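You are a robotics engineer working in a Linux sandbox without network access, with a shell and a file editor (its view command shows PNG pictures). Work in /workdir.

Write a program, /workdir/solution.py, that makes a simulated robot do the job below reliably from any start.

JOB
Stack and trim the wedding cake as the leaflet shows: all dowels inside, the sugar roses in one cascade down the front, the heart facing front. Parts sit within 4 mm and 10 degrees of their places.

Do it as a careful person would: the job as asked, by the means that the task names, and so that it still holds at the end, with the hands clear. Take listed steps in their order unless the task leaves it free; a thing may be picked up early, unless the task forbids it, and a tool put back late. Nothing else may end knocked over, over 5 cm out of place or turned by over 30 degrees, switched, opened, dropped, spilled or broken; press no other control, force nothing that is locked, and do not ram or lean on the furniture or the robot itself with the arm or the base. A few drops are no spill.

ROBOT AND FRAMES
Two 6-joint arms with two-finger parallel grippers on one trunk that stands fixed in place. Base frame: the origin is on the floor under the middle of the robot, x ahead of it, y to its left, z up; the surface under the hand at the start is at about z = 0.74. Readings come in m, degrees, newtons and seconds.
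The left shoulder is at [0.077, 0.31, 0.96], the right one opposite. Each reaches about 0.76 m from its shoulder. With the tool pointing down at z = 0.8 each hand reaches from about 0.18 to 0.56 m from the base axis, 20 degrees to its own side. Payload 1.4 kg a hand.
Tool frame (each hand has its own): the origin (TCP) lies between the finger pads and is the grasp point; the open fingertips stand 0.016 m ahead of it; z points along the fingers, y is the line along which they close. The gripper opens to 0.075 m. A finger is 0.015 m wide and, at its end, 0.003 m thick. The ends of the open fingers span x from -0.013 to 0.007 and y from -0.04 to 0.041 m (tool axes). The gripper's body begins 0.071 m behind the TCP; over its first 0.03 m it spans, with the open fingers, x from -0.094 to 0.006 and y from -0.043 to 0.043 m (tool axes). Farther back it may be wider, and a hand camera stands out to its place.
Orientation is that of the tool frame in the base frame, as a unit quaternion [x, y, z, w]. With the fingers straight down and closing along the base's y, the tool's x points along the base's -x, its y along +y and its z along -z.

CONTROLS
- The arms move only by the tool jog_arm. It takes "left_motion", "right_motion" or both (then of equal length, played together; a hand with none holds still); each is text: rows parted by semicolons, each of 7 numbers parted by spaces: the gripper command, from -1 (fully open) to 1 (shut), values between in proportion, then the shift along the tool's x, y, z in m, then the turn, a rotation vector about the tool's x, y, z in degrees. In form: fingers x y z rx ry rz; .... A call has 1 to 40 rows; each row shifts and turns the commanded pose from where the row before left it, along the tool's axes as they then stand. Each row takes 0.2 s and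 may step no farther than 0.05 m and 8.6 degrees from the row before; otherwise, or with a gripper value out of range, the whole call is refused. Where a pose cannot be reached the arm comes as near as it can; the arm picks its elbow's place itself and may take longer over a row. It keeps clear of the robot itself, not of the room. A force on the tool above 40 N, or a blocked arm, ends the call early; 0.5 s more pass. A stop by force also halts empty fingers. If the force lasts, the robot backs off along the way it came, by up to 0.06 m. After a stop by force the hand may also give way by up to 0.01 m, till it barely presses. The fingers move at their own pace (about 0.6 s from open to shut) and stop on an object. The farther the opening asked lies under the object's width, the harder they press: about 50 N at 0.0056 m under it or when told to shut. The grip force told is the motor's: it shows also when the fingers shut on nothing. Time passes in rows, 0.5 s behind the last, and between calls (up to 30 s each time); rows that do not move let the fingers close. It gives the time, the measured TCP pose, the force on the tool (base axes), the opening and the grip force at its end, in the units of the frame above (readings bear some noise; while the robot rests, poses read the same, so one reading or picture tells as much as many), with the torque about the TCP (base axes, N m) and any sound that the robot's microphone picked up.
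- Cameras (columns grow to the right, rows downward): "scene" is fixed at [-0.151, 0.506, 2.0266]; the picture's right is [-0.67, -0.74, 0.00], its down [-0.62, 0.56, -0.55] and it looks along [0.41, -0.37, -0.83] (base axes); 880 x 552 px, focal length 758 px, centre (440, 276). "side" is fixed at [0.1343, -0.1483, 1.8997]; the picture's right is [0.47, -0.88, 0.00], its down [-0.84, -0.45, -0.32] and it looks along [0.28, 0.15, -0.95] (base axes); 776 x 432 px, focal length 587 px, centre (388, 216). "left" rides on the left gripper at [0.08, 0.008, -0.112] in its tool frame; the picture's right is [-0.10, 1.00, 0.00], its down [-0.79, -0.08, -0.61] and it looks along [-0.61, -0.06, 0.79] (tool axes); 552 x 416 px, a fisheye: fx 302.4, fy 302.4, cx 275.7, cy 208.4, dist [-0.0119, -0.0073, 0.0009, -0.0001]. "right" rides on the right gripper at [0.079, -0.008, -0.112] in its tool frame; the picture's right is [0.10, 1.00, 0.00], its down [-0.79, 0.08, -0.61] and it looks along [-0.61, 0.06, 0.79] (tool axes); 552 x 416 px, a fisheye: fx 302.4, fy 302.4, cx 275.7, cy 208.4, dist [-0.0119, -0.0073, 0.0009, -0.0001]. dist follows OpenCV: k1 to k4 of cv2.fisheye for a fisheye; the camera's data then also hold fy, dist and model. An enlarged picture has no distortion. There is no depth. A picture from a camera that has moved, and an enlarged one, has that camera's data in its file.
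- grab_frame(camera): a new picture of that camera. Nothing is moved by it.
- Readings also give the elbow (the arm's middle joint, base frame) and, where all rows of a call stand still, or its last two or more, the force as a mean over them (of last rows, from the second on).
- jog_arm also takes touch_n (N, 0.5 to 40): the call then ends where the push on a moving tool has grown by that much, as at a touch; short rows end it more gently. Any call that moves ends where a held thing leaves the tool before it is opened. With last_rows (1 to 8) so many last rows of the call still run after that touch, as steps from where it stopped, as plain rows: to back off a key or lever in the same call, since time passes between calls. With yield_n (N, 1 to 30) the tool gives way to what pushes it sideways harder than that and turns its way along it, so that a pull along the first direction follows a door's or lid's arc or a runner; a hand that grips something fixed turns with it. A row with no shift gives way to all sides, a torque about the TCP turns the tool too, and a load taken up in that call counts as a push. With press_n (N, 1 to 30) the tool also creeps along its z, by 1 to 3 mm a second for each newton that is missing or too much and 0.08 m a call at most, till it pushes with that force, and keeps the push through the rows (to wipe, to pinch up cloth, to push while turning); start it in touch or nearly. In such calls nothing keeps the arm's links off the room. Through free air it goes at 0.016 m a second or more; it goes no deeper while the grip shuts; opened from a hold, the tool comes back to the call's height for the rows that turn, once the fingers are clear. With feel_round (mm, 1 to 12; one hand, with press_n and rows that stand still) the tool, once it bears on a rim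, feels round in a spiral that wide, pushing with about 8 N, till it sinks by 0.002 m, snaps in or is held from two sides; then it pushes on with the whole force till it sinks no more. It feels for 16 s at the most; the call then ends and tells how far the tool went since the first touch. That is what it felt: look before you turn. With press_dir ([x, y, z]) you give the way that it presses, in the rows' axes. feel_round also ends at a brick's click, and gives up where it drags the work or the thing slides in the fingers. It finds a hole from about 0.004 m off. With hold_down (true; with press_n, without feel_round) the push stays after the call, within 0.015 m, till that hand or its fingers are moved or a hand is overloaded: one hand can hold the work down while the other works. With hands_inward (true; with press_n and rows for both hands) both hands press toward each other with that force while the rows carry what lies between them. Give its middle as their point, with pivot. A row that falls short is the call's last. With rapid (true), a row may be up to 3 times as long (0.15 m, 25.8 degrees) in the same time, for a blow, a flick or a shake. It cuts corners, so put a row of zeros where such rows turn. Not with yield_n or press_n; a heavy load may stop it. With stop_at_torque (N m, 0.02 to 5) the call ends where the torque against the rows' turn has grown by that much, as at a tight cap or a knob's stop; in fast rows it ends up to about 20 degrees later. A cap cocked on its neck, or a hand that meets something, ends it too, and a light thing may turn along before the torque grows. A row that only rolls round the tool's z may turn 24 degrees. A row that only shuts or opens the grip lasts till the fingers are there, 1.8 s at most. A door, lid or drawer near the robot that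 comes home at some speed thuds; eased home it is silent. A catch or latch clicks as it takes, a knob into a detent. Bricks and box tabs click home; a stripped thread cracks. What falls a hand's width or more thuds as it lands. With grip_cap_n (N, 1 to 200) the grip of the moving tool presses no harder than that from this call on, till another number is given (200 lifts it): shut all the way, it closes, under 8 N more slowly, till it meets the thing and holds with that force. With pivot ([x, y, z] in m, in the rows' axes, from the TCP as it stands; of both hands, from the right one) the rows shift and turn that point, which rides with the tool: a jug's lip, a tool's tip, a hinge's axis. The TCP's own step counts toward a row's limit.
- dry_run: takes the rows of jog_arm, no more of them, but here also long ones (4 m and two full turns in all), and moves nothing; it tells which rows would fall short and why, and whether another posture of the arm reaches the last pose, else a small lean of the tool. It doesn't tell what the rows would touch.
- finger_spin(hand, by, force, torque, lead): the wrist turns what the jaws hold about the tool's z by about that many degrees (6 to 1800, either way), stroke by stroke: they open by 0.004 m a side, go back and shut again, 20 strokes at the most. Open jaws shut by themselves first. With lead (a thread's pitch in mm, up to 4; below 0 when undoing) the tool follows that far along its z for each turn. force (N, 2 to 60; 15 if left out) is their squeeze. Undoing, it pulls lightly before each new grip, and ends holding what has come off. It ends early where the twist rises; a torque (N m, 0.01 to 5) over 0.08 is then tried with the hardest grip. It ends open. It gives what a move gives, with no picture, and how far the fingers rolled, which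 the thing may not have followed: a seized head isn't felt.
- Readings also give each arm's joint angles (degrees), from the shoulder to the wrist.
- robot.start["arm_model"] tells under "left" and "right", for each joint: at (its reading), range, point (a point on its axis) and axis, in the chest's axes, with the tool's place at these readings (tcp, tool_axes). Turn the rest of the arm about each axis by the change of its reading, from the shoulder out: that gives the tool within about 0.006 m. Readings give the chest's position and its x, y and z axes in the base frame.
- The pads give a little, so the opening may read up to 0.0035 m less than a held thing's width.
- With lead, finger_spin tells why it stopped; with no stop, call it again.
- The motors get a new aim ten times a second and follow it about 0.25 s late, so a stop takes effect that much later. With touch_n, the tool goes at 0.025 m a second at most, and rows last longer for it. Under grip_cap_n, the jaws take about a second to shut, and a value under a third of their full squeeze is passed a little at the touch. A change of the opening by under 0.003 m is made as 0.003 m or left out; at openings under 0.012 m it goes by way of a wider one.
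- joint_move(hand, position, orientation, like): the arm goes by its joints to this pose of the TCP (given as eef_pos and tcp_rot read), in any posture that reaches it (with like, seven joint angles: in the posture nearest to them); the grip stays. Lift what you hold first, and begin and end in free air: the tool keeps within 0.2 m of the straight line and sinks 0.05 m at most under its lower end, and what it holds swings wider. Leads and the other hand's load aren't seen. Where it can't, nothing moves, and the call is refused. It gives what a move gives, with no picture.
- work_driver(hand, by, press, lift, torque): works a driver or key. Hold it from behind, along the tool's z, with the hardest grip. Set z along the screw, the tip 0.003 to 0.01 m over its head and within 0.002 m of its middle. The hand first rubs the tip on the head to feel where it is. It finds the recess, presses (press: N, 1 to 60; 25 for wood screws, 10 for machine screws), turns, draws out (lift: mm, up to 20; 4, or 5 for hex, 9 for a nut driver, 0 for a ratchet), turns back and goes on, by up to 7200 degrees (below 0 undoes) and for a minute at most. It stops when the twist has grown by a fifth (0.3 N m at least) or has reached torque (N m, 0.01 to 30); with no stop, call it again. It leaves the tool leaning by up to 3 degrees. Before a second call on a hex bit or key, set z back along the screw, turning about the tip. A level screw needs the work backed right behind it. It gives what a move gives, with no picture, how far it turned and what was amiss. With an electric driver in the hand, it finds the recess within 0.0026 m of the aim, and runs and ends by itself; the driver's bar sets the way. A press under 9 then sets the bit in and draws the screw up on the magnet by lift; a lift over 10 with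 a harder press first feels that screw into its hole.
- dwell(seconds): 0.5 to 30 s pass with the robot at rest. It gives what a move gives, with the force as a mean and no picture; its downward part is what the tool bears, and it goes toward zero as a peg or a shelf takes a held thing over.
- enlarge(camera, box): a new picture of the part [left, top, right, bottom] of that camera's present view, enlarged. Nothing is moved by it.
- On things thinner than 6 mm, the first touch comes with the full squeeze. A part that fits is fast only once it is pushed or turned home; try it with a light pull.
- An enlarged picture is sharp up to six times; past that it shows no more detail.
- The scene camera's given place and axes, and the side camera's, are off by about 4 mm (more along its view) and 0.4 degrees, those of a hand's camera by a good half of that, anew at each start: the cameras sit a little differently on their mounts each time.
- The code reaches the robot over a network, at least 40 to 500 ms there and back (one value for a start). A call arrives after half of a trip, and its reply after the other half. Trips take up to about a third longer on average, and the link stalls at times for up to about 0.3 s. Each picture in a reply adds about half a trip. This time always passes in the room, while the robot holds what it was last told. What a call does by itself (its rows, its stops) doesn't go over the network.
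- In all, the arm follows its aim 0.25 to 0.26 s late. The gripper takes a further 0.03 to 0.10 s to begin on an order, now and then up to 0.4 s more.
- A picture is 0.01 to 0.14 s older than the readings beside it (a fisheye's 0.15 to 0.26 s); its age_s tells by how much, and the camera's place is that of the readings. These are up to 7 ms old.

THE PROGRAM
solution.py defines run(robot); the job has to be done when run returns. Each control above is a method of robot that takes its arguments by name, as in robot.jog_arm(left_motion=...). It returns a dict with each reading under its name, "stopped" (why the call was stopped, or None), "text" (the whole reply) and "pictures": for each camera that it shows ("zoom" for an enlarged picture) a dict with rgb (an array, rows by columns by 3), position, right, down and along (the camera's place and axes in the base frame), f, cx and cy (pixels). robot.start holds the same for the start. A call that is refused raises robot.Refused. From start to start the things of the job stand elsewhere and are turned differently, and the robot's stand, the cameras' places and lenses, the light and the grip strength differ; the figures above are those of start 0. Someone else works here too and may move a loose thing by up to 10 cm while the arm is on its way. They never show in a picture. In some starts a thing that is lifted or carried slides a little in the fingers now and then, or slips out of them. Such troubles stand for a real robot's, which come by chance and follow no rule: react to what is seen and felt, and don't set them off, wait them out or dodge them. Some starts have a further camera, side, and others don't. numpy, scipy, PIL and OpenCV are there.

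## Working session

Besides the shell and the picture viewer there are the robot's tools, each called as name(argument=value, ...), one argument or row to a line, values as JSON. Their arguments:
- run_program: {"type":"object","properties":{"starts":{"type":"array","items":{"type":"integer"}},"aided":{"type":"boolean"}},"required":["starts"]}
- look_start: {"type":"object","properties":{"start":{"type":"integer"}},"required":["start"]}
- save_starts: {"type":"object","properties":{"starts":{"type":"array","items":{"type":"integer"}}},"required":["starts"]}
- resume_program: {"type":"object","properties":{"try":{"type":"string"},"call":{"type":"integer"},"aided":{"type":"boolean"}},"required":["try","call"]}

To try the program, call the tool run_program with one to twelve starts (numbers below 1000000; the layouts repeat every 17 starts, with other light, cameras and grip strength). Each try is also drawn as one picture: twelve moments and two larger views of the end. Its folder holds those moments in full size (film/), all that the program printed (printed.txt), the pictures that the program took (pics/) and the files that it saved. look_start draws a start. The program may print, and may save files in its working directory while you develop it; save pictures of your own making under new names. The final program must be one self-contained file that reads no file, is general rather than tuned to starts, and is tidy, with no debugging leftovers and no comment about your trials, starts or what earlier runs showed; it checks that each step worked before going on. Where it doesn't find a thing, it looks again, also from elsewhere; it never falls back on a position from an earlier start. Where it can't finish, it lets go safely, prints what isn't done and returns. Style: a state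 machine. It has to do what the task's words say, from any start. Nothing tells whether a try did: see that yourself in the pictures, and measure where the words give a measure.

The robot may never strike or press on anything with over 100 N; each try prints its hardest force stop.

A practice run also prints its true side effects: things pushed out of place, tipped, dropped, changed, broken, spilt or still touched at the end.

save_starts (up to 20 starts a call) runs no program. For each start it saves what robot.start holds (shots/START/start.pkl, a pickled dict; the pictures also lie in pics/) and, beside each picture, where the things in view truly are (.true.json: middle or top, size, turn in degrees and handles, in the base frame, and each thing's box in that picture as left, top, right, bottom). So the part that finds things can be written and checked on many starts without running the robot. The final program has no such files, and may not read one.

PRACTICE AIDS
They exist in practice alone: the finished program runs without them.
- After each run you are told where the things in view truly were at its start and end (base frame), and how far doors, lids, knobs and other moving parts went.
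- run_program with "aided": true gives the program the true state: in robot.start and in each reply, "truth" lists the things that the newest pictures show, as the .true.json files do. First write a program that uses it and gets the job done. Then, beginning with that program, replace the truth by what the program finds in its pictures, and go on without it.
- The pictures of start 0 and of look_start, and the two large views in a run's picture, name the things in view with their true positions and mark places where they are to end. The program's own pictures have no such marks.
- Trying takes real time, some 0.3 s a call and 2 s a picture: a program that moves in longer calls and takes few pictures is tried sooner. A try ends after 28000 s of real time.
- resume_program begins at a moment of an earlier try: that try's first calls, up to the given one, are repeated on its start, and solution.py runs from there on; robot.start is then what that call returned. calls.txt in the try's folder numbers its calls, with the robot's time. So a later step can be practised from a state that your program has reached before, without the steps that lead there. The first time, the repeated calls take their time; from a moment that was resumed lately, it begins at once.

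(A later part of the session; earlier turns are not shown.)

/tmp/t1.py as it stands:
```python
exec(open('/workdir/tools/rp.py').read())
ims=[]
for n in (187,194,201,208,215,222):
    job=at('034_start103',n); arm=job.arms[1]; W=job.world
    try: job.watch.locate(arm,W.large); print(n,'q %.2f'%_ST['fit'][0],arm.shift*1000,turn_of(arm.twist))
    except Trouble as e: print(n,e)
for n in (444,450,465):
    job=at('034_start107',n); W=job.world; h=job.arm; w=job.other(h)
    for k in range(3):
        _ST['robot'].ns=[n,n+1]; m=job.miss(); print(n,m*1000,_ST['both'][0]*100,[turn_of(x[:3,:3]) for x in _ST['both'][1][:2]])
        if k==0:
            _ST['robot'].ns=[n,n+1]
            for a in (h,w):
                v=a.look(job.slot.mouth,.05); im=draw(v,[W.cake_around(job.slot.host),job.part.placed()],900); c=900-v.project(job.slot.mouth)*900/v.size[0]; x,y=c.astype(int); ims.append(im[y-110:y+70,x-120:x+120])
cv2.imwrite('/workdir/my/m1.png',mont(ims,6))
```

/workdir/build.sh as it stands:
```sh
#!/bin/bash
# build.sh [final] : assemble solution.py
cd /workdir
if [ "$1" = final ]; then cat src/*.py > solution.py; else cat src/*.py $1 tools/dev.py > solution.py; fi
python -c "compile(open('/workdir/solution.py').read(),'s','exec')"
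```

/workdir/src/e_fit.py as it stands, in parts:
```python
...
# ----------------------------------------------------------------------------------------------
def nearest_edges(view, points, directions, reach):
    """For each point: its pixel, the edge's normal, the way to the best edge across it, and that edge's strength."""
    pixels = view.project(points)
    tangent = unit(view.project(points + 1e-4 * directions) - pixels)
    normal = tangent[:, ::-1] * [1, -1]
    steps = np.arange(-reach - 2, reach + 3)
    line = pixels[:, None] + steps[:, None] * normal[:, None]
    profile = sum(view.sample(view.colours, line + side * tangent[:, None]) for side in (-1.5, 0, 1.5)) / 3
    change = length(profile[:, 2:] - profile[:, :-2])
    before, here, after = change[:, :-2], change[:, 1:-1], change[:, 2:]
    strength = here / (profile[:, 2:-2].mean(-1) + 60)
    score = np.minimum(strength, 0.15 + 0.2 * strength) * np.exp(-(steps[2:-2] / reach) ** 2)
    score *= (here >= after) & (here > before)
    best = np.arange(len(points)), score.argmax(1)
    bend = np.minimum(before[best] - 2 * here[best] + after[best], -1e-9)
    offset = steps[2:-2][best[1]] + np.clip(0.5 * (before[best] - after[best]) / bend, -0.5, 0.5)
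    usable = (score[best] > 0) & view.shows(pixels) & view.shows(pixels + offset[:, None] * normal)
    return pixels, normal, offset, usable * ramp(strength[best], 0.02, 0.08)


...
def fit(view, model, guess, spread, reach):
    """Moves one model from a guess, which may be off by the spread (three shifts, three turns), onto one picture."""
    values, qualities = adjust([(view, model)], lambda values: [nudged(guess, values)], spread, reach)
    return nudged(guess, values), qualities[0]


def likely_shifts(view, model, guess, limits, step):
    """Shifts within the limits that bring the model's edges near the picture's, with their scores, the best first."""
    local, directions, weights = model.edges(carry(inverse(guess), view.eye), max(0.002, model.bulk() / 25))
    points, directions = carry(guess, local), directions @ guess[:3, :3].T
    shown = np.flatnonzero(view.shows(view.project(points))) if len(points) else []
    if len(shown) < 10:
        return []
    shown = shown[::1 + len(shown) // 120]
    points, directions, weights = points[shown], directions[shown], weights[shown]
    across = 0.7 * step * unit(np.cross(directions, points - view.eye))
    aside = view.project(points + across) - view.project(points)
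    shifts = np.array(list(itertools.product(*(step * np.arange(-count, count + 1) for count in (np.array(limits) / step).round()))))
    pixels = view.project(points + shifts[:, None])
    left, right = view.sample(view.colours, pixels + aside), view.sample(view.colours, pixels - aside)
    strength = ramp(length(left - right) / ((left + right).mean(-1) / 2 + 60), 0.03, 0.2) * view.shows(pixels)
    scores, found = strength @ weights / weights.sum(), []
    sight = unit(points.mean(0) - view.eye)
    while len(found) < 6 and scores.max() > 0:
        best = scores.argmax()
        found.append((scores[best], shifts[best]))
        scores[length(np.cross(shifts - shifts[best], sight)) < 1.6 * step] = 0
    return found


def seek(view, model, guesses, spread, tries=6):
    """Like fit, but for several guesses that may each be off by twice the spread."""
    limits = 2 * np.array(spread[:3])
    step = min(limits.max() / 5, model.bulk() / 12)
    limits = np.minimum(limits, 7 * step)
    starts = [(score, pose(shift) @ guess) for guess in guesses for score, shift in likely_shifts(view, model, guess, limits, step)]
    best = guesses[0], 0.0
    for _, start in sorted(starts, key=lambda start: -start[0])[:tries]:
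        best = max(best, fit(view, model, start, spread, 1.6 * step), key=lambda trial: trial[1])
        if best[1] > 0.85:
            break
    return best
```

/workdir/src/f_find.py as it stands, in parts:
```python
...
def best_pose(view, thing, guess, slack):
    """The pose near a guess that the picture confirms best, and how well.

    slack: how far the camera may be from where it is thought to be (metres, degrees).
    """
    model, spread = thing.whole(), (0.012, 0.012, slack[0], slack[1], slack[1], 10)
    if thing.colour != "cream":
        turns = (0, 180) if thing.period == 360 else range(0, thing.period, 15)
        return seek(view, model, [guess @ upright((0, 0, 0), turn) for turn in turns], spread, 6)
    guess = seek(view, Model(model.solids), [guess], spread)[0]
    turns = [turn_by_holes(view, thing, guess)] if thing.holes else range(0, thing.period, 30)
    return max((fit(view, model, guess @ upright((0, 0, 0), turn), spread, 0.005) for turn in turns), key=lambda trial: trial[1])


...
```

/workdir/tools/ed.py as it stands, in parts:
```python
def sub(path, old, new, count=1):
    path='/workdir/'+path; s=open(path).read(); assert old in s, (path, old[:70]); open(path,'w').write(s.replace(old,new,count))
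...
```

View /workdir/my/m1.png

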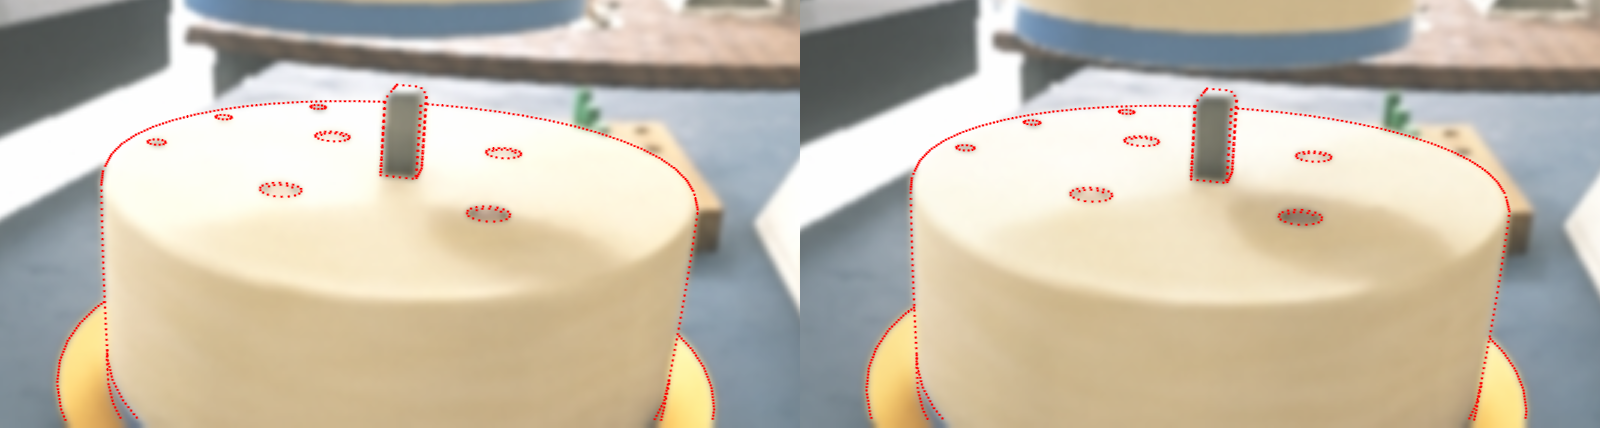

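```bash
cd /workdir; cat tools/ed.py; python - <<'E'
import sys; sys.path.insert(0,'tools')
from ed import *
sub('src/e_fit.py','while len(found) < 6 and scores.max() > 0:','while len(found) < MOST_TRIES and scores.max() > 0:')
sub('src/e_fit.py','def seek(view, model, guesses, spread, tries=6):','def seek(view, model, guesses, spread):')
sub('src/e_fit.py','''    for _, start in sorted(starts, key=lambda start: -start[0])[:tries]:
        best = max(best, fit(view, model, start, spread, 1.6 * step), key=lambda trial: trial[1])
        if best[1] > 0.85:
            break
''','''    for tries, (_, start) in enumerate(sorted(starts, key=lambda start: -start[0])[:MOST_TRIES]):
        best = max(best, fit(view, model, start, spread, 1.4 * step), key=lambda trial: trial[1])
        if best[1] > max(0.85 - 0.015 * tries, 0.68):
            break
''')
sub('src/e_fit.py','''def nearest_edges(''','''MOST_TRIES = 36


def nearest_edges(''')
sub('src/f_find.py','for turn in turns], spread, 6)','for turn in turns], spread)')
E
python /tmp/t1.py
```

```text
def sub(path, old, new, count=1):
    path='/workdir/'+path; s=open(path).read(); assert old in s, (path, old[:70]); open(path,'w').write(s.replace(old,new,count))
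def between(path, a, b, new):
    path='/workdir/'+path; s=open(path).read(); i=s.index(a); j=s.index(b,i) if b else len(s); open(path,'w').write(s[:i]+new+s[j:])
187 q 0.79 [ 0.1 -4.6 -2.6] [-0.7  0.6  3. ]
194 q 0.77 [-0.5 -4.5 -2.4] [-0.5  0.7  3.2]
201 q 0.82 [ 0.8 -6.5 -2.8] [-0.4  0.5  3.2]
208 q 0.77 [-0.2 -4.5 -2.6] [-0.6  0.7  3.1]
215 q 0.81 [ 0.3 -5.9 -2.5] [-0.4  0.6  3.3]
222 q 0.78 [-0.1 -4.7 -2.4] [-0.6  0.7  3.2]
444 [ 3.  -1.2  2.7] [73.1 88.  83.  83.8] [array([ 0. , -0.2,  0.7]), array([-0.1,  0.1, -2.6])]
444 [ 3.2 -1.2  2.5] [72.9 88.7 83.5 87.8] [array([-0. , -0. , -0.1]), array([-0. ,  0. , -0.2])]
444 [ 3.2 -1.2  2.5] [74.3 89.  82.5 85.8] [array([-0., -0., -0.]), array([ 0.,  0., -0.])]
450 [3.2 0.2 2.7] [71.1 84.  83.1 81.1] [array([-0.,  0.,  0.]), array([ 0. , -0.1, -2.4])]
450 [3.2 0.1 2.5] [71.6 84.5 82.8 83.7] [array([-0., -0.,  0.]), array([ 0. ,  0. , -0.1])]
450 [3.2 0.1 2.5] [72.5 85.  82.7 86.7] [array([-0., -0., -0.]), array([ 0.,  0., -0.])]
465 [ 2.4 -0.7  3.6] [75.  83.7 79.  78.3] [array([-0.1,  0.3, -0.1]), array([ 0.1, -0. , -2.6])]
465 [ 2.5 -0.8  3.4] [75.3 83.5 77.8 85.3] [array([ 0., -0., -0.]), array([ 0. ,  0.1, -0.3])]
465 [ 2.7 -0.9  3.3] [77.2 85.1 75.6 87.9] [array([ 0., -0., -0.]), array([ 0. ,  0. , -0.1])]
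```

```bash
cd /workdir; ./build.sh; cat tools/pl.py | head -50; timeout 200 python tools/pl.py 3 2>&1 | tail -20
```

```text
exec(open('/workdir/tools/s1.py').read().split("if __name__")[0])
np.set_printoptions(precision=0)
LAST=[0]
def note(*a): LAST[0]=a[1]
class FR:
    def __init__(s,n): s.start=pickle.load(open('/workdir/shots/%d/start.pkl'%n,'rb'))
SV=pickle.load(open('/workdir/my/survey.pkl','rb'))
CAKE=[(.45,-.1),(.4,.1),(.45,-.1),(.4,-.1),(.45,-.1),(.45,-.1),(.4,-.05),(.4,.05),(.45,-.1),(.45,-.05),(.4,.05),(.45,-.1),(.45,-.1),(.4,-.05),(.45,-.05),(.5,0),(.45,0)]
def world(n):
    W=World(); R=FR(n); tp=true_poses(n); W.large.put(upright([*CAKE[n],0.85]))
    for key in ('medium','small','rack','block','heart'):
        th=getattr(W,key)
        if key in tp: th.put(upright([*tp[key][0][:2],TABLE+th.rise],tp[key][1]))
        else:
            T,q=max((SV[n,c,key] for c in('scene','side')),key=lambda x:x[1])
            if q<0.6:
                r=[t for t in truth(n) if 'rose' in t['name']]; print('block?',q,[(t['name'][:4],t['centre'],t['yaw']) for t in r])
            th.put(upright([*T[:2,3],TABLE+th.rise],yaw_of(T)))
    for r,c in zip(W.roses,'blue pink blue blue pink'.split()): r.name=c+' rose'
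    fn='/workdir/my/leaf%d.npy'%n
    if not os.path.exists(fn): np.save(fn,max((find_leaflet(View(R.start['pictures'][c]),W.leaflet,W.large.place) for c in('scene','side')),key=lambda t:t[1])[0])
    W.leaflet.put(np.load(fn)); return W,[Arm(R,'left'),Arm(R,'right')]
if __name__=='__main__':
  for n in map(int,sys.argv[1:]) if len(sys.argv)>1 else range(17):
    W,A=world(n); line='%2d'%n; t0=time.time(); S=W.leaflet_steps()
    for a in A: a.opening=0.014
    if os.environ.get('RH'):
        for r in W.roses: r.hold=r.hold._replace(height=float(os.environ['RH'].split(',')[0])*MM,short=float(os.environ['RH'].split(',')[1])*MM)
    for slot in S:
      for leg in range(2):
        P=best_move(W,A,W.spare(slot.kind) if leg==0 else [P.part],slot); c=P.cost
        if P.cost>3 and leg==0 and 'dowel' not in slot.kind:
            stops=free_spots(W,P.part) if not slot.is_hole else [[s for s in S[S.index(slot)+1:] if s.kind==slot.kind and s.host is slot.host]]
            P=plan_detour(W,A,P.part,slot,stops,min(P.cost-1.5,20)) or P
        end=P.slot.pose@upright((0,0,0),P.spin)@P.grasp
        if 'dowel' in slot.kind: line+=' %s%.1f'%(P.arm.name[0],P.cost)
        else: line+=' |%s %s%.1f %.0f>%.0f/%.0f'%(slot.kind[0] if P.slot is slot else '(%.0f %s)'%(c,(P.slot.pose[:2,3]-P.part.place[:2])*100),P.arm.name[0],P.cost,heading_and_lean(P.part.pose@P.grasp)[0],*heading_and_lean(end))
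        if np.isfinite(P.cost) and P.slot.host is not None:
            T=plan_posts(W,A[1-A.index(P.arm)],P.slot,P.arm,end)[0]; c=LAST[0][0]; B=gripper_balls(.075); H=gripper_balls(.035); dk=pose(polar(-0.05,heading_and_lean(end)[0],0.06))@end; gp=(length(carry(T,B[:,:3])[:,None]-carry(dk,H[:,:3]))-B[:,3:]-H[:,3]).min(); line+=' w%.0f g%.0f l%.0f @%.0f,%.0f'%(c,gp*100,heading_and_lean(T)[1],abs(heading_and_lean(T)[0]-heading_and_lean(end)[0]),100*length((carry(T,A[0].lens.eye)-P.slot.mouth)[:2]))
        P.part.put(P.slot.seat,P.slot.host)
        if P.slot is slot: P.part.done=True; break
    if os.environ.get('RH'): line=' |'.join(x for x in line.split(' |') if x[0] in 'bp(' and 'w' not in x)
    print(line,'%.0fs'%(time.time()-t0))
 3 l0.0 w0 g10 l45 @90,30 l0.0 w1 g11 l35 @100,30 l0.0 w1 g7 l45 @100,27 l0.0 w1 g7 l45 @100,27 |(inf [0. 0.]) l0.5 -64>30/28 |m r0.2 30>45/36 w0 g8 l45 @85,30 l1.7 w0 g8 l45 @80,30 r1.3 w0 g10 l45 @90,30 l1.2 w1 g9 l45 @70,33 |s r0.1 -33>45/32 w0 g9 l45 @85,30 |b r3.4 -11>-40/40 w3 g7 l45 @60,33 |p r1.5 -1>-20/40 w1 g8 l45 @80,30 |b r1.0 -11>-0/44 w0 g8 l45 @80,30 |p r1.1 -1>10/44 w0 g8 l45 @80,30 |b r0.8 9>50/44 w0 g9 l45 @90,30 |h r2.6 -68>90/36 w1 g11 l45 @110,30 10s
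```

run_program(
  starts=[103,104,105,107,108,109],
)

```text
start 103: the program ran to its end; ended at 723 s after 635 calls; force stops 0; side effects: none; picture: runs/036_start103/film.png
truly, at the start (base frame, m): long dowel middle [0.52, 0.478, 0.786], turned -85.0 degrees; long dowel middle [0.524, 0.428, 0.786], turned -85.0 degrees; long dowel middle [0.528, 0.378, 0.786], turned -85.0 degrees; long dowel middle [0.532, 0.328, 0.786], turned -85.0 degrees; medium cake tier middle [0.319, 0.457, 0.786], turned -129.0 degrees; short dowel middle [0.472, 0.449, 0.777], turned -85.0 degrees; short dowel middle [0.476, 0.399, 0.777], turned -85.0 degrees; short dowel middle [0.481, 0.349, 0.777], turned -85.0 degrees; small cake tier middle [0.381, -0.116, 0.78], turned -17.0 degrees; blue sugar rose middle [0.54, -0.088, 0.775], turned -92.0 degrees; pink sugar rose middle [0.538, -0.148, 0.775], turned -92.0 degrees; blue sugar rose middle [0.535, -0.208, 0.775], turned -92.0 degrees; pink sugar rose middle [0.485, -0.116, 0.775], turned -92.0 degrees; blue sugar rose middle [0.482, -0.176, 0.775], turned -92.0 degrees; heart topper middle [0.539, -0.322, 0.78], turned 102.0 degrees; sugar flower block middle [0.511, -0.147, 0.754], turned -92.0 degrees
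truly, at the end (base frame, m): long dowel middle [0.367, 0.068, 0.812], turned -150.0 degrees; long dowel middle [0.433, 0.133, 0.812], turned -121.0 degrees; long dowel middle [0.367, 0.133, 0.812], turned -120.0 degrees; long dowel middle [0.432, 0.068, 0.812], turned -120.0 degrees; medium cake tier middle [0.4, 0.1, 0.896], turned -89.0 degrees; short dowel middle [0.384, 0.125, 0.883], turned -166.0 degrees; short dowel middle [0.43, 0.1, 0.883], turned -136.0 degrees; short dowel middle [0.386, 0.075, 0.883], turned -102.0 degrees; small cake tier middle [0.4, 0.1, 0.952], turned 1.0 degrees; blue sugar rose middle [0.312, 0.093, 0.847], turned -80.0 degrees; pink sugar rose middle [0.343, 0.094, 0.909], turned -98.0 degrees; blue sugar rose middle [0.363, 0.056, 0.909], turned -49.0 degrees; pink sugar rose middle [0.321, 0.139, 0.847], turned -90.0 degrees; blue sugar rose middle [0.351, 0.172, 0.847], turned -102.0 degrees; heart topper middle [0.4, 0.1, 1.008], turned -89.0 degrees; dowel block middle [0.501, 0.401, 0.754], turned -85.0 degrees
In step 'carry': the pink rose is not seen over the cake.
The cake is finished.

start 104: the program ran to its end; ended at 761 s after 659 calls; force stops 0; side effects: none; picture: runs/036_start104/film.png
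truly, at the start (base frame, m): long dowel middle [0.616, 0.224, 0.786], turned -100.0 degrees; long dowel middle [0.607, 0.175, 0.786], turned -100.0 degrees; long dowel middle [0.598, 0.126, 0.786], turned -100.0 degrees; long dowel middle [0.589, 0.077, 0.786], turned -100.0 degrees; medium cake tier middle [0.36, 0.12, 0.786], turned -84.0 degrees; short dowel middle [0.562, 0.208, 0.777], turned -100.0 degrees; short dowel middle [0.554, 0.159, 0.777], turned -100.0 degrees; short dowel middle [0.545, 0.11, 0.777], turned -100.0 degrees; small cake tier middle [0.315, -0.431, 0.78], turned -31.0 degrees; blue sugar rose middle [0.529, -0.319, 0.775], turned -115.0 degrees; pink sugar rose middle [0.504, -0.373, 0.775], turned -115.0 degrees; blue sugar rose middle [0.478, -0.427, 0.775], turned -115.0 degrees; pink sugar rose middle [0.468, -0.323, 0.775], turned -115.0 degrees; blue sugar rose middle [0.442, -0.377, 0.775], turned -115.0 degrees; heart topper middle [0.588, -0.499, 0.78], turned 169.0 degrees; large cake tier middle [0.45, -0.1, 0.81], turned -90.0 degrees
truly, at the end (base frame, m): long dowel middle [0.417, -0.133, 0.812], turned -129.0 degrees; long dowel middle [0.418, -0.067, 0.812], turned -119.0 degrees; long dowel middle [0.482, -0.132, 0.812], turned -136.0 degrees; long dowel middle [0.482, -0.068, 0.812], turned -120.0 degrees; medium cake tier middle [0.45, -0.1, 0.896], turned -88.0 degrees; short dowel middle [0.478, -0.099, 0.883], turned -118.0 degrees; short dowel middle [0.436, -0.076, 0.883], turned -131.0 degrees; short dowel middle [0.436, -0.126, 0.883], turned -56.0 degrees; small cake tier middle [0.451, -0.1, 0.952], turned 1.0 degrees; blue sugar rose middle [0.363, -0.107, 0.847], turned -110.0 degrees; pink sugar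 rose middle [0.371, -0.062, 0.847], turned -130.0 degrees; blue sugar rose middle [0.401, -0.027, 0.847], turned -141.0 degrees; pink sugar rose middle [0.393, -0.108, 0.909], turned -98.0 degrees; blue sugar rose middle [0.414, -0.145, 0.909], turned -52.0 degrees; heart topper middle [0.45, -0.1, 1.008], turned -88.0 degrees; sugar flower block middle [0.479, -0.361, 0.754], turned -115.0 degrees
The cake is finished.

start 105: the program ran to its end; ended at 1087 s after 724 calls; force stops 0; side effects: none; picture: runs/036_start105/film.png
truly, at the start (base frame, m): long dowel middle [0.512, 0.267, 0.786], turned -76.0 degrees; long dowel middle [0.524, 0.219, 0.786], turned -76.0 degrees; long dowel middle [0.535, 0.17, 0.786], turned -76.0 degrees; long dowel middle [0.547, 0.122, 0.786], turned -76.0 degrees; medium cake tier middle [0.3, 0.215, 0.786], turned 161.0 degrees; short dowel middle [0.469, 0.231, 0.777], turned -76.0 degrees; short dowel middle [0.481, 0.183, 0.777], turned -76.0 degrees; short dowel middle [0.493, 0.134, 0.777], turned -76.0 degrees; small cake tier middle [0.364, -0.358, 0.78], turned 102.0 degrees; blue sugar rose middle [0.545, -0.265, 0.775], turned -81.0 degrees; pink sugar rose middle [0.555, -0.324, 0.775], turned -81.0 degrees; blue sugar rose middle [0.565, -0.383, 0.775], turned -81.0 degrees; pink sugar rose middle [0.497, -0.303, 0.775], turned -81.0 degrees; blue sugar rose middle [0.507, -0.362, 0.775], turned -81.0 degrees; heart topper middle [0.504, -0.502, 0.78], turned -68.0 degrees; sugar flower block middle [0.528, -0.328, 0.754], turned -81.0 degrees
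truly, at the end (base frame, m): long dowel middle [0.433, -0.132, 0.812], turned -128.0 degrees; long dowel middle [0.433, -0.067, 0.812], turned -102.0 degrees; long dowel middle [0.368, -0.133, 0.812], turned -108.0 degrees; long dowel middle [0.368, -0.067, 0.812], turned -111.0 degrees; medium cake tier middle [0.4, -0.101, 0.896], turned -89.0 degrees; short dowel middle [0.386, -0.076, 0.883], turned -133.0 degrees; short dowel middle [0.428, -0.1, 0.883], turned -89.0 degrees; short dowel middle [0.385, -0.125, 0.883], turned -60.0 degrees; small cake tier middle [0.4, -0.1, 0.952], turned 179.0 degrees; blue sugar rose middle [0.364, -0.146, 0.909], turned -39.0 degrees; pink sugar rose middle [0.343, -0.107, 0.909], turned -69.0 degrees; blue sugar rose middle [0.351, -0.028, 0.847], turned -111.0 degrees; pink sugar rose middle [0.321, -0.061, 0.847], turned -98.0 degrees; blue sugar rose middle [0.312, -0.107, 0.847], turned -71.0 degrees; heart topper middle [0.4, -0.101, 1.008], turned 90.0 degrees; sugar flower block middle [0.527, -0.328, 0.754], turned -81.0 degrees
In step 'align': the long dowel does not come to rest over its place.
The cake is finished.

start 107: the program ran to its end; ended at 669 s after 600 calls; force stops 0; side effects: none; picture: runs/036_start107/film.png
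truly, at the start (base frame, m): long dowel middle [0.589, 0.253, 0.786], turned -88.0 degrees; long dowel middle [0.59, 0.203, 0.786], turned -88.0 degrees; long dowel middle [0.592, 0.153, 0.786], turned -88.0 degrees; long dowel middle [0.593, 0.103, 0.786], turned -88.0 degrees; medium cake tier middle [0.38, 0.254, 0.786], turned -130.0 degrees; short dowel middle [0.54, 0.227, 0.777], turned -88.0 degrees; short dowel middle [0.541, 0.177, 0.777], turned -88.0 degrees; short dowel middle [0.542, 0.127, 0.777], turned -88.0 degrees; small cake tier middle [0.309, -0.436, 0.78], turned -84.0 degrees; blue sugar rose middle [0.591, -0.295, 0.775], turned -104.0 degrees; pink sugar rose middle [0.576, -0.353, 0.775], turned -104.0 degrees; blue sugar rose middle [0.561, -0.411, 0.775], turned -104.0 degrees; pink sugar rose middle [0.531, -0.31, 0.775], turned -104.0 degrees; blue sugar rose middle [0.516, -0.368, 0.775], turned -104.0 degrees; heart topper middle [0.384, -0.337, 0.78], turned -122.0 degrees; sugar flower block middle [0.55, -0.346, 0.754], turned -104.0 degrees
truly, at the end (base frame, m): medium cake tier middle [0.45, -0.1, 0.896], turned -90.0 degrees; small cake tier middle [0.45, -0.099, 0.952], turned 0.0 degrees; blue sugar rose middle [0.362, -0.107, 0.847], turned -100.0 degrees; pink sugar rose middle [0.371, -0.061, 0.847], turned -121.0 degrees; blue sugar rose middle [0.4, -0.027, 0.847], turned -131.0 degrees; pink sugar rose middle [0.392, -0.105, 0.909], turned -69.0 degrees; blue sugar rose middle [0.412, -0.143, 0.909], turned -70.0 degrees; heart topper middle [0.45, -0.1, 1.008], turned -90.0 degrees; sugar flower block middle [0.549, -0.346, 0.754], turned -105.0 degrees; large cake tier middle [0.45, -0.1, 0.81], turned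 -90.0 degrees
In step 'approach': the heart is not where it was.
In step 'carry': the heart is not seen over the cake.
The cake is finished.

start 108: the program ran to its end; ended at 639 s after 489 calls; force stops 0; side effects: none; picture: runs/036_start108/film.png
truly, at the start (base frame, m): long dowel middle [0.549, 0.301, 0.786], turned -86.0 degrees; long dowel middle [0.552, 0.251, 0.786], turned -86.0 degrees; long dowel middle [0.556, 0.201, 0.786], turned -86.0 degrees; long dowel middle [0.559, 0.151, 0.786], turned -86.0 degrees; medium cake tier middle [0.324, 0.238, 0.786], turned -18.0 degrees; short dowel middle [0.501, 0.272, 0.777], turned -86.0 degrees; short dowel middle [0.504, 0.223, 0.777], turned -86.0 degrees; short dowel middle [0.507, 0.173, 0.777], turned -86.0 degrees; small cake tier middle [0.374, -0.364, 0.78], turned 82.0 degrees; blue sugar rose middle [0.532, -0.226, 0.775], turned -76.0 degrees; pink sugar rose middle [0.546, -0.285, 0.775], turned -76.0 degrees; blue sugar rose middle [0.56, -0.343, 0.775], turned -76.0 degrees; pink sugar rose middle [0.487, -0.268, 0.775], turned -76.0 degrees; blue sugar rose middle [0.501, -0.326, 0.775], turned -76.0 degrees; heart topper middle [0.251, -0.439, 0.78], turned 58.0 degrees; sugar flower block middle [0.52, -0.291, 0.754], turned -76.0 degrees
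truly, at the end (base frame, m): long dowel middle [0.369, -0.017, 0.812], turned -140.0 degrees; long dowel middle [0.433, -0.082, 0.812], turned -129.0 degrees; long dowel middle [0.433, -0.017, 0.812], turned -108.0 degrees; long dowel middle [0.368, -0.082, 0.812], turned -121.0 degrees; medium cake tier middle [0.4, -0.05, 0.896], turned -92.0 degrees; short dowel middle [0.384, -0.074, 0.883], turned -168.0 degrees; short dowel middle [0.386, -0.024, 0.883], turned -135.0 degrees; short dowel middle [0.428, -0.051, 0.883], turned -101.0 degrees; small cake tier middle [0.4, -0.051, 0.952], turned 87.0 degrees; blue sugar rose middle [0.532, -0.227, 0.775], turned -77.0 degrees; pink sugar rose middle [0.546, -0.285, 0.775], turned -77.0 degrees; blue sugar rose middle [0.716, -0.372, 0.751], turned -88.0 degrees; pink sugar rose middle [0.486, -0.268, 0.775], turned -77.0 degrees; blue sugar rose middle [0.5, -0.327, 0.775], turned -77.0 degrees; heart topper middle [0.251, -0.439, 0.78], turned 58.0 degrees; sugar flower block middle [0.52, -0.291, 0.754], turned -77.0 degrees
In step 'align': the blue rose does not come to rest over its place.
In step 'carry': the large tier is not where it was.
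In step 'carry': the blue rose is not seen over the cake.
In step 'carry': the blue rose is not seen over the cake.
In step 'carry': the blue rose is not seen over the cake.
In step 'carry': the blue rose is not seen over the cake.
In step 'carry': the blue rose is not seen over the cake.
Not done: blue rose on the large tier, pink rose on the large tier, blue rose on the large tier, pink rose on the medium tier, blue rose on the medium tier, heart on the small tier.

start 109: the program ran to its end; ended at 749 s after 669 calls; force stops 0; side effects: none; picture: runs/036_start109/film.png
truly, at the start (base frame, m): long dowel middle [0.527, 0.374, 0.786], turned -93.0 degrees; long dowel middle [0.524, 0.324, 0.786], turned -93.0 degrees; long dowel middle [0.522, 0.274, 0.786], turned -93.0 degrees; long dowel middle [0.519, 0.224, 0.786], turned -93.0 degrees; medium cake tier middle [0.352, 0.268, 0.786], turned -174.0 degrees; short dowel middle [0.476, 0.352, 0.777], turned -93.0 degrees; short dowel middle [0.473, 0.302, 0.777], turned -93.0 degrees; short dowel middle [0.471, 0.252, 0.777], turned -93.0 degrees; small cake tier middle [0.392, -0.224, 0.78], turned -102.0 degrees; blue sugar rose middle [0.573, -0.135, 0.775], turned -91.0 degrees; pink sugar rose middle [0.572, -0.195, 0.775], turned -91.0 degrees; blue sugar rose middle [0.571, -0.255, 0.775], turned -91.0 degrees; pink sugar rose middle [0.518, -0.164, 0.775], turned -91.0 degrees; blue sugar rose middle [0.517, -0.224, 0.775], turned -91.0 degrees; heart topper middle [0.615, -0.325, 0.78], turned -160.0 degrees; dowel block middle [0.498, 0.3, 0.754], turned -93.0 degrees
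truly, at the end (base frame, m): long dowel middle [0.433, 0.018, 0.812], turned -138.0 degrees; long dowel middle [0.433, 0.082, 0.812], turned -132.0 degrees; long dowel middle [0.368, 0.018, 0.812], turned -130.0 degrees; long dowel middle [0.368, 0.082, 0.812], turned -120.0 degrees; medium cake tier middle [0.4, 0.05, 0.896], turned -90.0 degrees; small cake tier middle [0.4, 0.05, 0.952], turned -90.0 degrees; blue sugar rose middle [0.363, 0.005, 0.909], turned -59.0 degrees; pink sugar rose middle [0.343, 0.044, 0.909], turned -99.0 degrees; blue sugar rose middle [0.312, 0.043, 0.847], turned -101.0 degrees; pink sugar rose middle [0.321, 0.089, 0.847], turned -91.0 degrees; blue sugar rose middle [0.35, 0.123, 0.847], turned -102.0 degrees; heart topper middle [0.4, 0.05, 1.008], turned -90.0 degrees; dowel block middle [0.497, 0.301, 0.754], turned -93.0 degrees
The cake is finished.
```

```bash
cd /workdir; cat tools/lg.sh; python tools/sm.py '036_start108' | cut -c1-220; grep -n "plan \|TROUBLE\|PRINT\|UNSEEN" runs/036_start108/log.txt | tail -30 | cut -c1-200
```

```text
#!/bin/bash
# lg.sh run from to [grep -v pattern]
f=$(ls -d /workdir/runs/$1)/log.txt
awk -v a=$2 -v b=$3 '{n=substr($0,2,index($0," ")); match($0,/^\[ *[0-9]+/); n=substr($0,2,RLENGTH-1)+0; if(n>=a&&n<=b) print}' $f | grep -v "${4:-XXXX}" | sed 's/  */ /g; s/\[ /[/g; s/ \]/]/g; s/ tier//; s/see_//' | cut -c1-${W:-150}
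# 036_start108
17 lod L [-0.7 0.3 -6.7] t0.6 y-0.3 n6 e1 q94/93/81/95 h0.62@0.9
56 lod L [-0.1 0.7 -8.5] t0.7 y-0.3 n4 e1 q94/98/91/82 h0.30@2.8
89 lod L [-0.7 0.6 -10. ] t0.3 y-0.5 n6 e1 q93/93/85/65 seek1 h0.12@13.2
128 lod L [-0.1 -0.1 -6.9] t0.5 y-0.1 n5 e1 q94/97/93/95 h0.62@0.9
164 met L [0.7 0.6 -2.1] t1.5 y-0.4 n4 e1 q90/87/60/73 h0.96@-0.1
206 shd L [-0.2 0. -7.9] t1.0 y1.0 n5 e1 q95/95/62/58 seek4 h0.25@2.7
242 shd L [0.7 0.6 -10.1] t0.8 y-0.5 n5 e1 q91/91/74/65 seek1 h0.27@3.7
278 shd L [0.4 -0.2 -7.1] t0.4 y-0.4 n4 e1 q94/95/66/79 h0.62@0.9
311 smt R  n0 e0 q99/99/99/99 
314 smt R  n0 e0 q99/99/99/99 
316 smt R [0.1 -0. -1.9] t0.6 y-0.2 n5 e1 q90/96/84/92 h0.94@0.0
363 blr R [106.3 26.5 -22.1] t18.9 y-29.9 n14 e0 q42/69/68/42 <423 In step 'align': the blue rose does not come to rest over its place.> <431 In step 'carry': the large tier is not where it was.> <441 In step 'carry': th
12:[ 17    11] plan long dowel True left 0.0 [-6.4 36. ] -40
60:[ 56    51] plan long dowel True left 0.0 [-14.8  36. ] -20
102:[ 89    88] plan long dowel True left 0.0 [-16.4  36. ] -30
151:[128   127] plan long dowel True left 0.0 [ 3.8 36. ] -50
196:[164   165] plan medium tier True left 0.2 [26.9 28. ] 0
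240:[206   212] plan short dowel True left 1.7 [-16.4  32. ] -10
289:[242   250] plan short dowel True left 1.4 [-6.4 36. ] -80
335:[278   291] plan short dowel True left 1.2 [-4.7 40. ] -50
377:[311   329] plan small tier True right 0.2 [-53.5  32. ] 90
383:[314   336] plan small tier True right 0.2 [-52.5  32. ] 90
388:[316   338] plan small tier True right 0.2 [38.7 28. ] 0
438:[363   390] plan blue rose True right 4.8 [-6.6 40. ] -20
513:[423   527] PRINT In step 'align': the blue rose does not come to rest over its place.
523:[431   540] locate TROUBLE the large tier is not where it was q 0.44 [-0.5 -0.1  0.5] [-0.4 -0.3 -0.3]
524:[431   540] PRINT In step 'carry': the large tier is not where it was.
535:[441   558] see_together TROUBLE the blue rose is not seen over the cake [4.8 9.2 7.6 0. ]
536:[441   558] PRINT In step 'carry': the blue rose is not seen over the cake.
547:[451   572] see_together TROUBLE the blue rose is not seen over the cake [5.7 8.9 7.4 0. ]
548:[451   572] PRINT In step 'carry': the blue rose is not seen over the cake.
559:[461   586] see_together TROUBLE the blue rose is not seen over the cake [5.9 9.  7.6 0. ]
560:[461   586] PRINT In step 'carry': the blue rose is not seen over the cake.
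571:[471   600] see_together TROUBLE the blue rose is not seen over the cake [6.6 8.9 7.6 0. ]
572:[471   600] PRINT In step 'carry': the blue rose is not seen over the cake.
583:[481   614] see_together TROUBLE the blue rose is not seen over the cake [6.  8.9 7.6 0. ]
584:[481   614] PRINT In step 'carry': the blue rose is not seen over the cake.
596:[489   639] PRINT Not done: blue rose on the large tier, pink rose on the large tier, blue rose on the large tier, pink rose on the medium tier, blue rose on the medium tier, heart on the small ti
```

```bash
cd /workdir; W=170 tools/lg.sh 036_start108 363 442; cat tools/ovm.py
```

```text
[363 390] go left 1 [270. 440. 1040.] [-25. 15.] err [3.5 2.4 -0.7] 1.3 w 75.1
[363 390] ===== choose
[363 390] plan blue rose True right 4.8 [-6.6 40.] -20
[363 390] ===== approach
[364 397] go right 6 [557. -349. 839.] [-6.6 40.] err [3.2 -2.2 4.1] 1.0 w 33.7
[365 397] locate right flower block q 0.86 [-5.7 -2.7 3.6] [-0.9 0.7 1.4] at [524.3 -304.6 768.] 14.7 corr [4.7 -11.2 -3.9] [-1. 1.5 0.2]
[365 397] ===== grip
[367 399] go right 1 [559.7 -355.2 822.] [-5.3 40.] err [1.3 0.3 1.7] 0.4 w 43.9
[368 399] register right flower block q 0.85 [-0.5 -0.1 0.5] [0.1 0. 0.2]
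[369 400] go right 1 [559.7 -355.2 804.] [-5.3 40.] err [-1.1 0.2 -0.2] 0.2 w 43.9
[370 400] register right flower block q 0.85 [-0.3 0. -0.1] [0.1 -0.2 0.]
[370 400] grasp miss [-3.8 0.1 -5.7]
[371 402] go right 1 [559.7 -355.2 797.] [-5.3 40.] err [-0.3 -0.6 -0.4] 0.4 w 43.9
[372 402] register right flower block q 0.88 [0.3 -0.4 -0.3] [-0.1 0.1 -0.1]
[372 402] grasp miss [0.4 -0.2 -0.2]
[373 404] close right w 28.9 11.9
[374 405] go right 1 [559.2 -355.4 826.3] [-5.1 40.1] err [-2. -0.4 -4.9] 0.9 w 28.9 F [-0.7 0.3 -2.8]
[374 405] ===== carry
[375 411] go right 6 [310.8 19.7 919.3] [-40.2 40.1] err [-1. 3.5 1.] 1.5 w 28.9
[376 411] locate right large q 0.88 [1.8 -2.7 -5.6] [3.1 0.9 1.5] at [404.6 -57.8 850.] -0.4 corr [10.1 -13.8 -3.9] [1.4 -1.1 0.2]
[377 412] post [4.8 5.3 5.6 5.7] [-100. 45.]
[379 416] go left 1 [383.3 212.2 966.6] [-100. 45.] err [9.7 2. -2.6] 2.5 w 75.1
[380 416] search left large (array([410.5, -52.2, 850.]), -153) q 0.67
[380 416] locate left large q 0.67 [0.1 -0.1 -0.1] [0.2 0.2 -2.3] at [410.5 -52.2 850.] -152.7 corr [7.8 -4.4 -1.1] [0.4 -0.6 -1.4]
[382 416] together q [91 81 79 79] sq 1.000 off [-6.8 2.4 43.7] lean 39.0 H [-0.1 -0.1 1.9]
[382 416] miss [-162.6 110.4 26.4] tilt 3.5 yaw 153.0
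[385 439] go right 6 [494.8 -95.9 905.7] [167.4 39.] err [72.9 11.5 -79.7] 37.8 w 28.9
[387 439] SEEK [7.3 7.4 4.6 3.2] [5.5 7.2 7.5 8.2]
[387 439] together q [55 72 74 82] sq 1.000 off [-9.1 3.3 47.3] lean 25.0 H [-0.4 1.2 -2.5]
[387 439] miss [79.3 20.1 -69.2] tilt 9.9 yaw -32.4
[387 439] ===== align
[388 446] go right 1 [497.2 -96.5 901.3] [167.5 25.] err [82.8 20.5 -47.5] 34.5 w 28.9
[390 446] SEEK [5.7 7.2 7. 6.2] [5.4 7.1 6.6 6.2]
[390 446] together q [57 71 70 62] sq 1.000 off [-9.2 3.3 47.6] lean 24.6 H [-0.1 -0.2 0.2]
[390 446] miss [98.3 25.5 -44.9] tilt 16.4 yaw -30.0
[391 453] go right 1 [497.2 -96.5 901.6] [167.5 24.6] err [88.4 25.5 -28.9] 35.5 w 28.9
[393 453] SEEK [4.5 7.3 7.3 6.] [4.4 7.4 0.9 5.4]
[393 453] together q [44 73 72 60] sq 1.000 off [-8.8 3.2 47.4] lean 24.2 H [-0.1 -0.2 -0.3]
[393 453] miss [106. 29.1 -24.6] tilt 19.1 yaw -30.2
[394 461] go right 1 [496.9 -96.4 901.4] [167.5 24.2] err [86.1 23.9 -30.7] 35.4 w 28.9
[396 461] together q [42 73 70 77] sq 1.000 off [-8.3 3.1 47.2] lean 24.1 H [-0.1 -0.2 0.3]
[396 461] miss [104.2 29. -26.] tilt 18.8 yaw -30.0
[397 468] go right 1 [496.4 -96.4 901.2] [167.5 24.1] err [84. 21.3 -35.5] 34.7 w 28.9
[399 468] SEEK [4.4 7.1 6.8 4.2] [4.9 7.1 4.6 4.6]
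[399 468] together q [44 70 68 42] sq 1.000 off [-8. 3. 46.8] lean 24.9 H [-0.1 -0.1 0.1]
[399 468] miss [101.5 25.6 -30.6] tilt 18.9 yaw -29.7
[400 475] go right 1 [496.1 -96.3 900.8] [167.5 24.9] err [80.1 21.9 -42.8] 34.4 w 28.9
[402 475] SEEK [6.8 7.2 6.8 5.8] [6.8 7.2 6.8 5.8]
[402 475] together q [68 71 68 57] sq 1.000 off [-7.7 2.9 46.6] lean 24.6 H [-0.3 -0.2 0.2]
[402 475] miss [96.7 24.3 -38.9] tilt 17.3 yaw -29.6
[403 483] go right 1 [495.7 -96.3 900.6] [167.5 24.6] err [85.2 23.6 -41.7] 34.7 w 28.9
[405 483] SEEK [7.6 7.2 7.4 5.6] [7.5 7.2 7.4 5.2]
[405 483] together q [76 72 74 55] sq 1.000 off [-7.3 2.8 46.3] lean 24.4 H [-0.3 -0.1 -0.]
[405 483] miss [101.4 27. -37.5] tilt 18.2 yaw -29.7
[406 490] go right 1 [495.4 -96.2 900.3] [167.5 24.4] err [89.7 24.9 -22.1] 35.9 w 28.9
[408 490] SEEK [5.2 7.3 7.8 6.] [5.2 7.2 7.8 7.1]
[408 490] together q [51 72 78 60] sq 1.000 off [-7. 2.6 46.1] lean 24.1 H [-0.2 0.1 0.1]
[408 490] miss [107.9 30. -16.8] tilt 20.1 yaw -29.5
[409 497] go right 1 [495. -96.1 900.1] [167.5 24.1] err [91.2 24.5 -24.4] 35.7 w 28.9
[411 497] SEEK [5.5 7. 7.6 6.8] [5.5 7. 7.4 6.8]
[411 497] together q [55 69 76 67] sq 1.000 off [-6.7 2.5 45.9] lean 23.9 H [-0.2 -0. -0.2]
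[411 497] miss [108.9 27.8 -19.3] tilt 19.9 yaw -29.9
[412 505] go right 1 [494.7 -96. 899.9] [167.5 23.9] err [80.7 19.9 -21.] 34.8 w 28.9
[414 505] SEEK [5.5 7.3 7.8 6.2] [5.4 7.4 5.3 7.1]
[414 505] together q [54 72 78 61] sq 1.000 off [-6.1 2.3 45.7] lean 23.9 H [-0.3 0.2 0.7]
[414 505] miss [96.8 23.9 -17.3] tilt 17.9 yaw -29.1
[415 512] go right 1 [494. -95.8 899.7] [167.5 23.9] err [90.2 24.9 -31.6] 34.8 w 28.9
[417 512] together q [55 74 76 74] sq 1.000 off [-6. 2.2 45.5] lean 23.4 H [0.2 0. -0.6]
[417 512] miss [106.3 26.7 -26.2] tilt 18.5 yaw -29.9
[418 519] go right 1 [494. -95.8 899.5] [167.5 23.4] err [89.5 22.8 -34.7] 34.7 w 28.9
[420 519] SEEK [6.6 7. 7.6 6.7] [6.6 7. 7.2 6.8]
[420 519] together q [65 70 76 66] sq 1.000 off [-6. 2.2 45.5] lean 23.2 H [0.1 0.1 -0.1]
[420 519] miss [104.8 27.1 -30.2] tilt 18.0 yaw -29.9
[421 527] go right 1 [493.9 -95.8 899.5] [167.5 23.2] err [90. 23.2 -26.8] 35.2 w 28.9
[423 527] SEEK [5.7 7.1 7.4 5.9] [5.9 7.1 7.2 6.2]
[423 527] together q [57 70 74 59] sq 1.000 off [-5.9 2.2 45.5] lean 23.2 H [0. 0. -0.1]
[423 527] miss [106.3 26.5 -22.1] tilt 18.9 yaw -29.9
[423 527] PRINT In step 'align': the blue rose does not come to rest over its place.
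[423 527] ===== recover
[424 529] go right 1 [583.7 -72.7 914.5] [139.1 9.7] err [2. 1.5 -20.9] 2.1 w 28.9 F [0.1 -0.2 -3.2]
[424 529] ===== carry
[425 533] go left 1 [270. 440. 1040.] [-25. 15.] err [0.7 -0.4 2.9] 1.0 w 75.1
[426 535] go right 1 [513.9 -95.8 940.5] [167.5 23.2] err [74.4 19.6 -29.4] 38.0 w 28.9
[427 535] locate right large q 0.23 [-3.1 -1.7 1.2] [-0.6 -1.3 0.3] at [410.5 -52.2 850.] -152.7 corr [7.8 -4.2 -7.8] [-1.5 -0.4 -0.3]
[428 536] post [23.5 24. 26.4 26.9] [-0. 52.]
[430 540] go left 1 [221.2 -101.4 988.3] [-0. 52.] err [-2.3 1.1 1.4] 0.4 w 75.1
[431 540] search left large None q 0.44
[431 540] locate TROUBLE the large is not where it was q 0.44 [-0.5 -0.1 0.5] [-0.4 -0.3 -0.3]
[431 540] PRINT In step 'carry': the large is not where it was.
[431 540] ===== recover
[432 545] go right 1 [589.2 -71.7 914.9] [140.6 7.4] err [-5.2 -3.2 -29.4] 3.3 w 28.9 F [-7.8 -3.2 -1.3]
[432 545] ===== carry
[433 549] go left 1 [270. 440. 1040.] [-25. 15.] err [1.2 2.1 -0.2] 0.5 w 75.1
[434 552] go right 1 [513.9 -95.8 940.5] [167.5 23.2] err [74.2 17.8 -24.6] 37.1 w 28.9
[435 552] locate right large q 0.22 [1. 2.5 -1.5] [0.7 -0.8 -0.4] at [410.5 -52.2 850.] -152.7 corr [6.9 -2.6 -11.8] [-2.5 -1. -0.6]
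[436 553] post [24.8 26.6 26.8 27.1] [-0. 45.]
[438 558] go left 1 [219.3 -101.4 996.3] [-0. 45.] err [0.5 1.1 -0.9] 0.4 w 75.1
[439 558] locate left large q 0.27 [-0.1 -0.1 -2.3] [-1.3 1.1 -0.9] at [410.5 -52.2 850.] -152.7 corr [25.8 7.3 -5.9] [-3.8 1. 2.7]
[441 558] SEEK [4.8 9.2 7.6 0.] [4.6 9.2 0.2 4.9]
[441 558] together TROUBLE the blue rose is not seen over the cake [4.8 9.2 7.6 0.]
[441 558] PRINT In step 'carry': the blue rose is not seen over the cake.
[441 558] ===== recover
[442 560] go right 1 [587.2 -76.4 916.9] [140.5 8.1] err [0.1 -0.4 -35.9] 2.7 w 28.9 F [-0.9 -0.3 -2.1]
[442 560] ===== carry
"""ovm.py cols size run:n run:n ... : pictures from several runs with fitted edges"""
import sys,pickle,glob,cv2,numpy as np
sys.path.insert(0,'/workdir/tools'); from mont import mont; from ov import pic_files
ims=[]; S=int(sys.argv[2])
for a in sys.argv[3:]:
    r,ns=a.split(':'); run=glob.glob('/workdir/runs/'+r)[0]; F=pickle.load(open(run+'/fits.pkl','rb')); P=pic_files(run)
    for n in map(int,ns.split(',')):
        if n not in P: print('no picture',a,n); continue
        im=cv2.imread(P[n]); k=S/max(im.shape[1],im.shape[0]*4/3); im=cv2.resize(im,None,fx=k,fy=k,interpolation=cv2.INTER_AREA if k<1 else cv2.INTER_CUBIC); L=F.get(n,[])
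        if any(l[2]>1 for l in L): L=[l for l in L if l[2]>1][:2]
        elif L: L=[max(L,key=lambda x:x[0])]
        for (q,u,_),c in zip(L,[(0,0,255),(0,200,0)]):
            for p in u.astype(float): cv2.circle(im,tuple(np.round(((p+.5)*k-.5)*16).astype(int)),9,c,-1,cv2.LINE_AA,4)
        if P[n].endswith(('left.png','right.png','zoom.png')) and '-' not in sys.argv[1]: im=im[::-1,::-1].copy()
        cv2.putText(im,'%s:%d '%(r[-3:],n)+' '.join('%.2f'%l[0] for l in L),(4,14),0,0.5,(0,255,255),1); ims.append(im)
cv2.imwrite('/workdir/my/m1.png',mont(ims[:16],abs(int(sys.argv[1]))))
```

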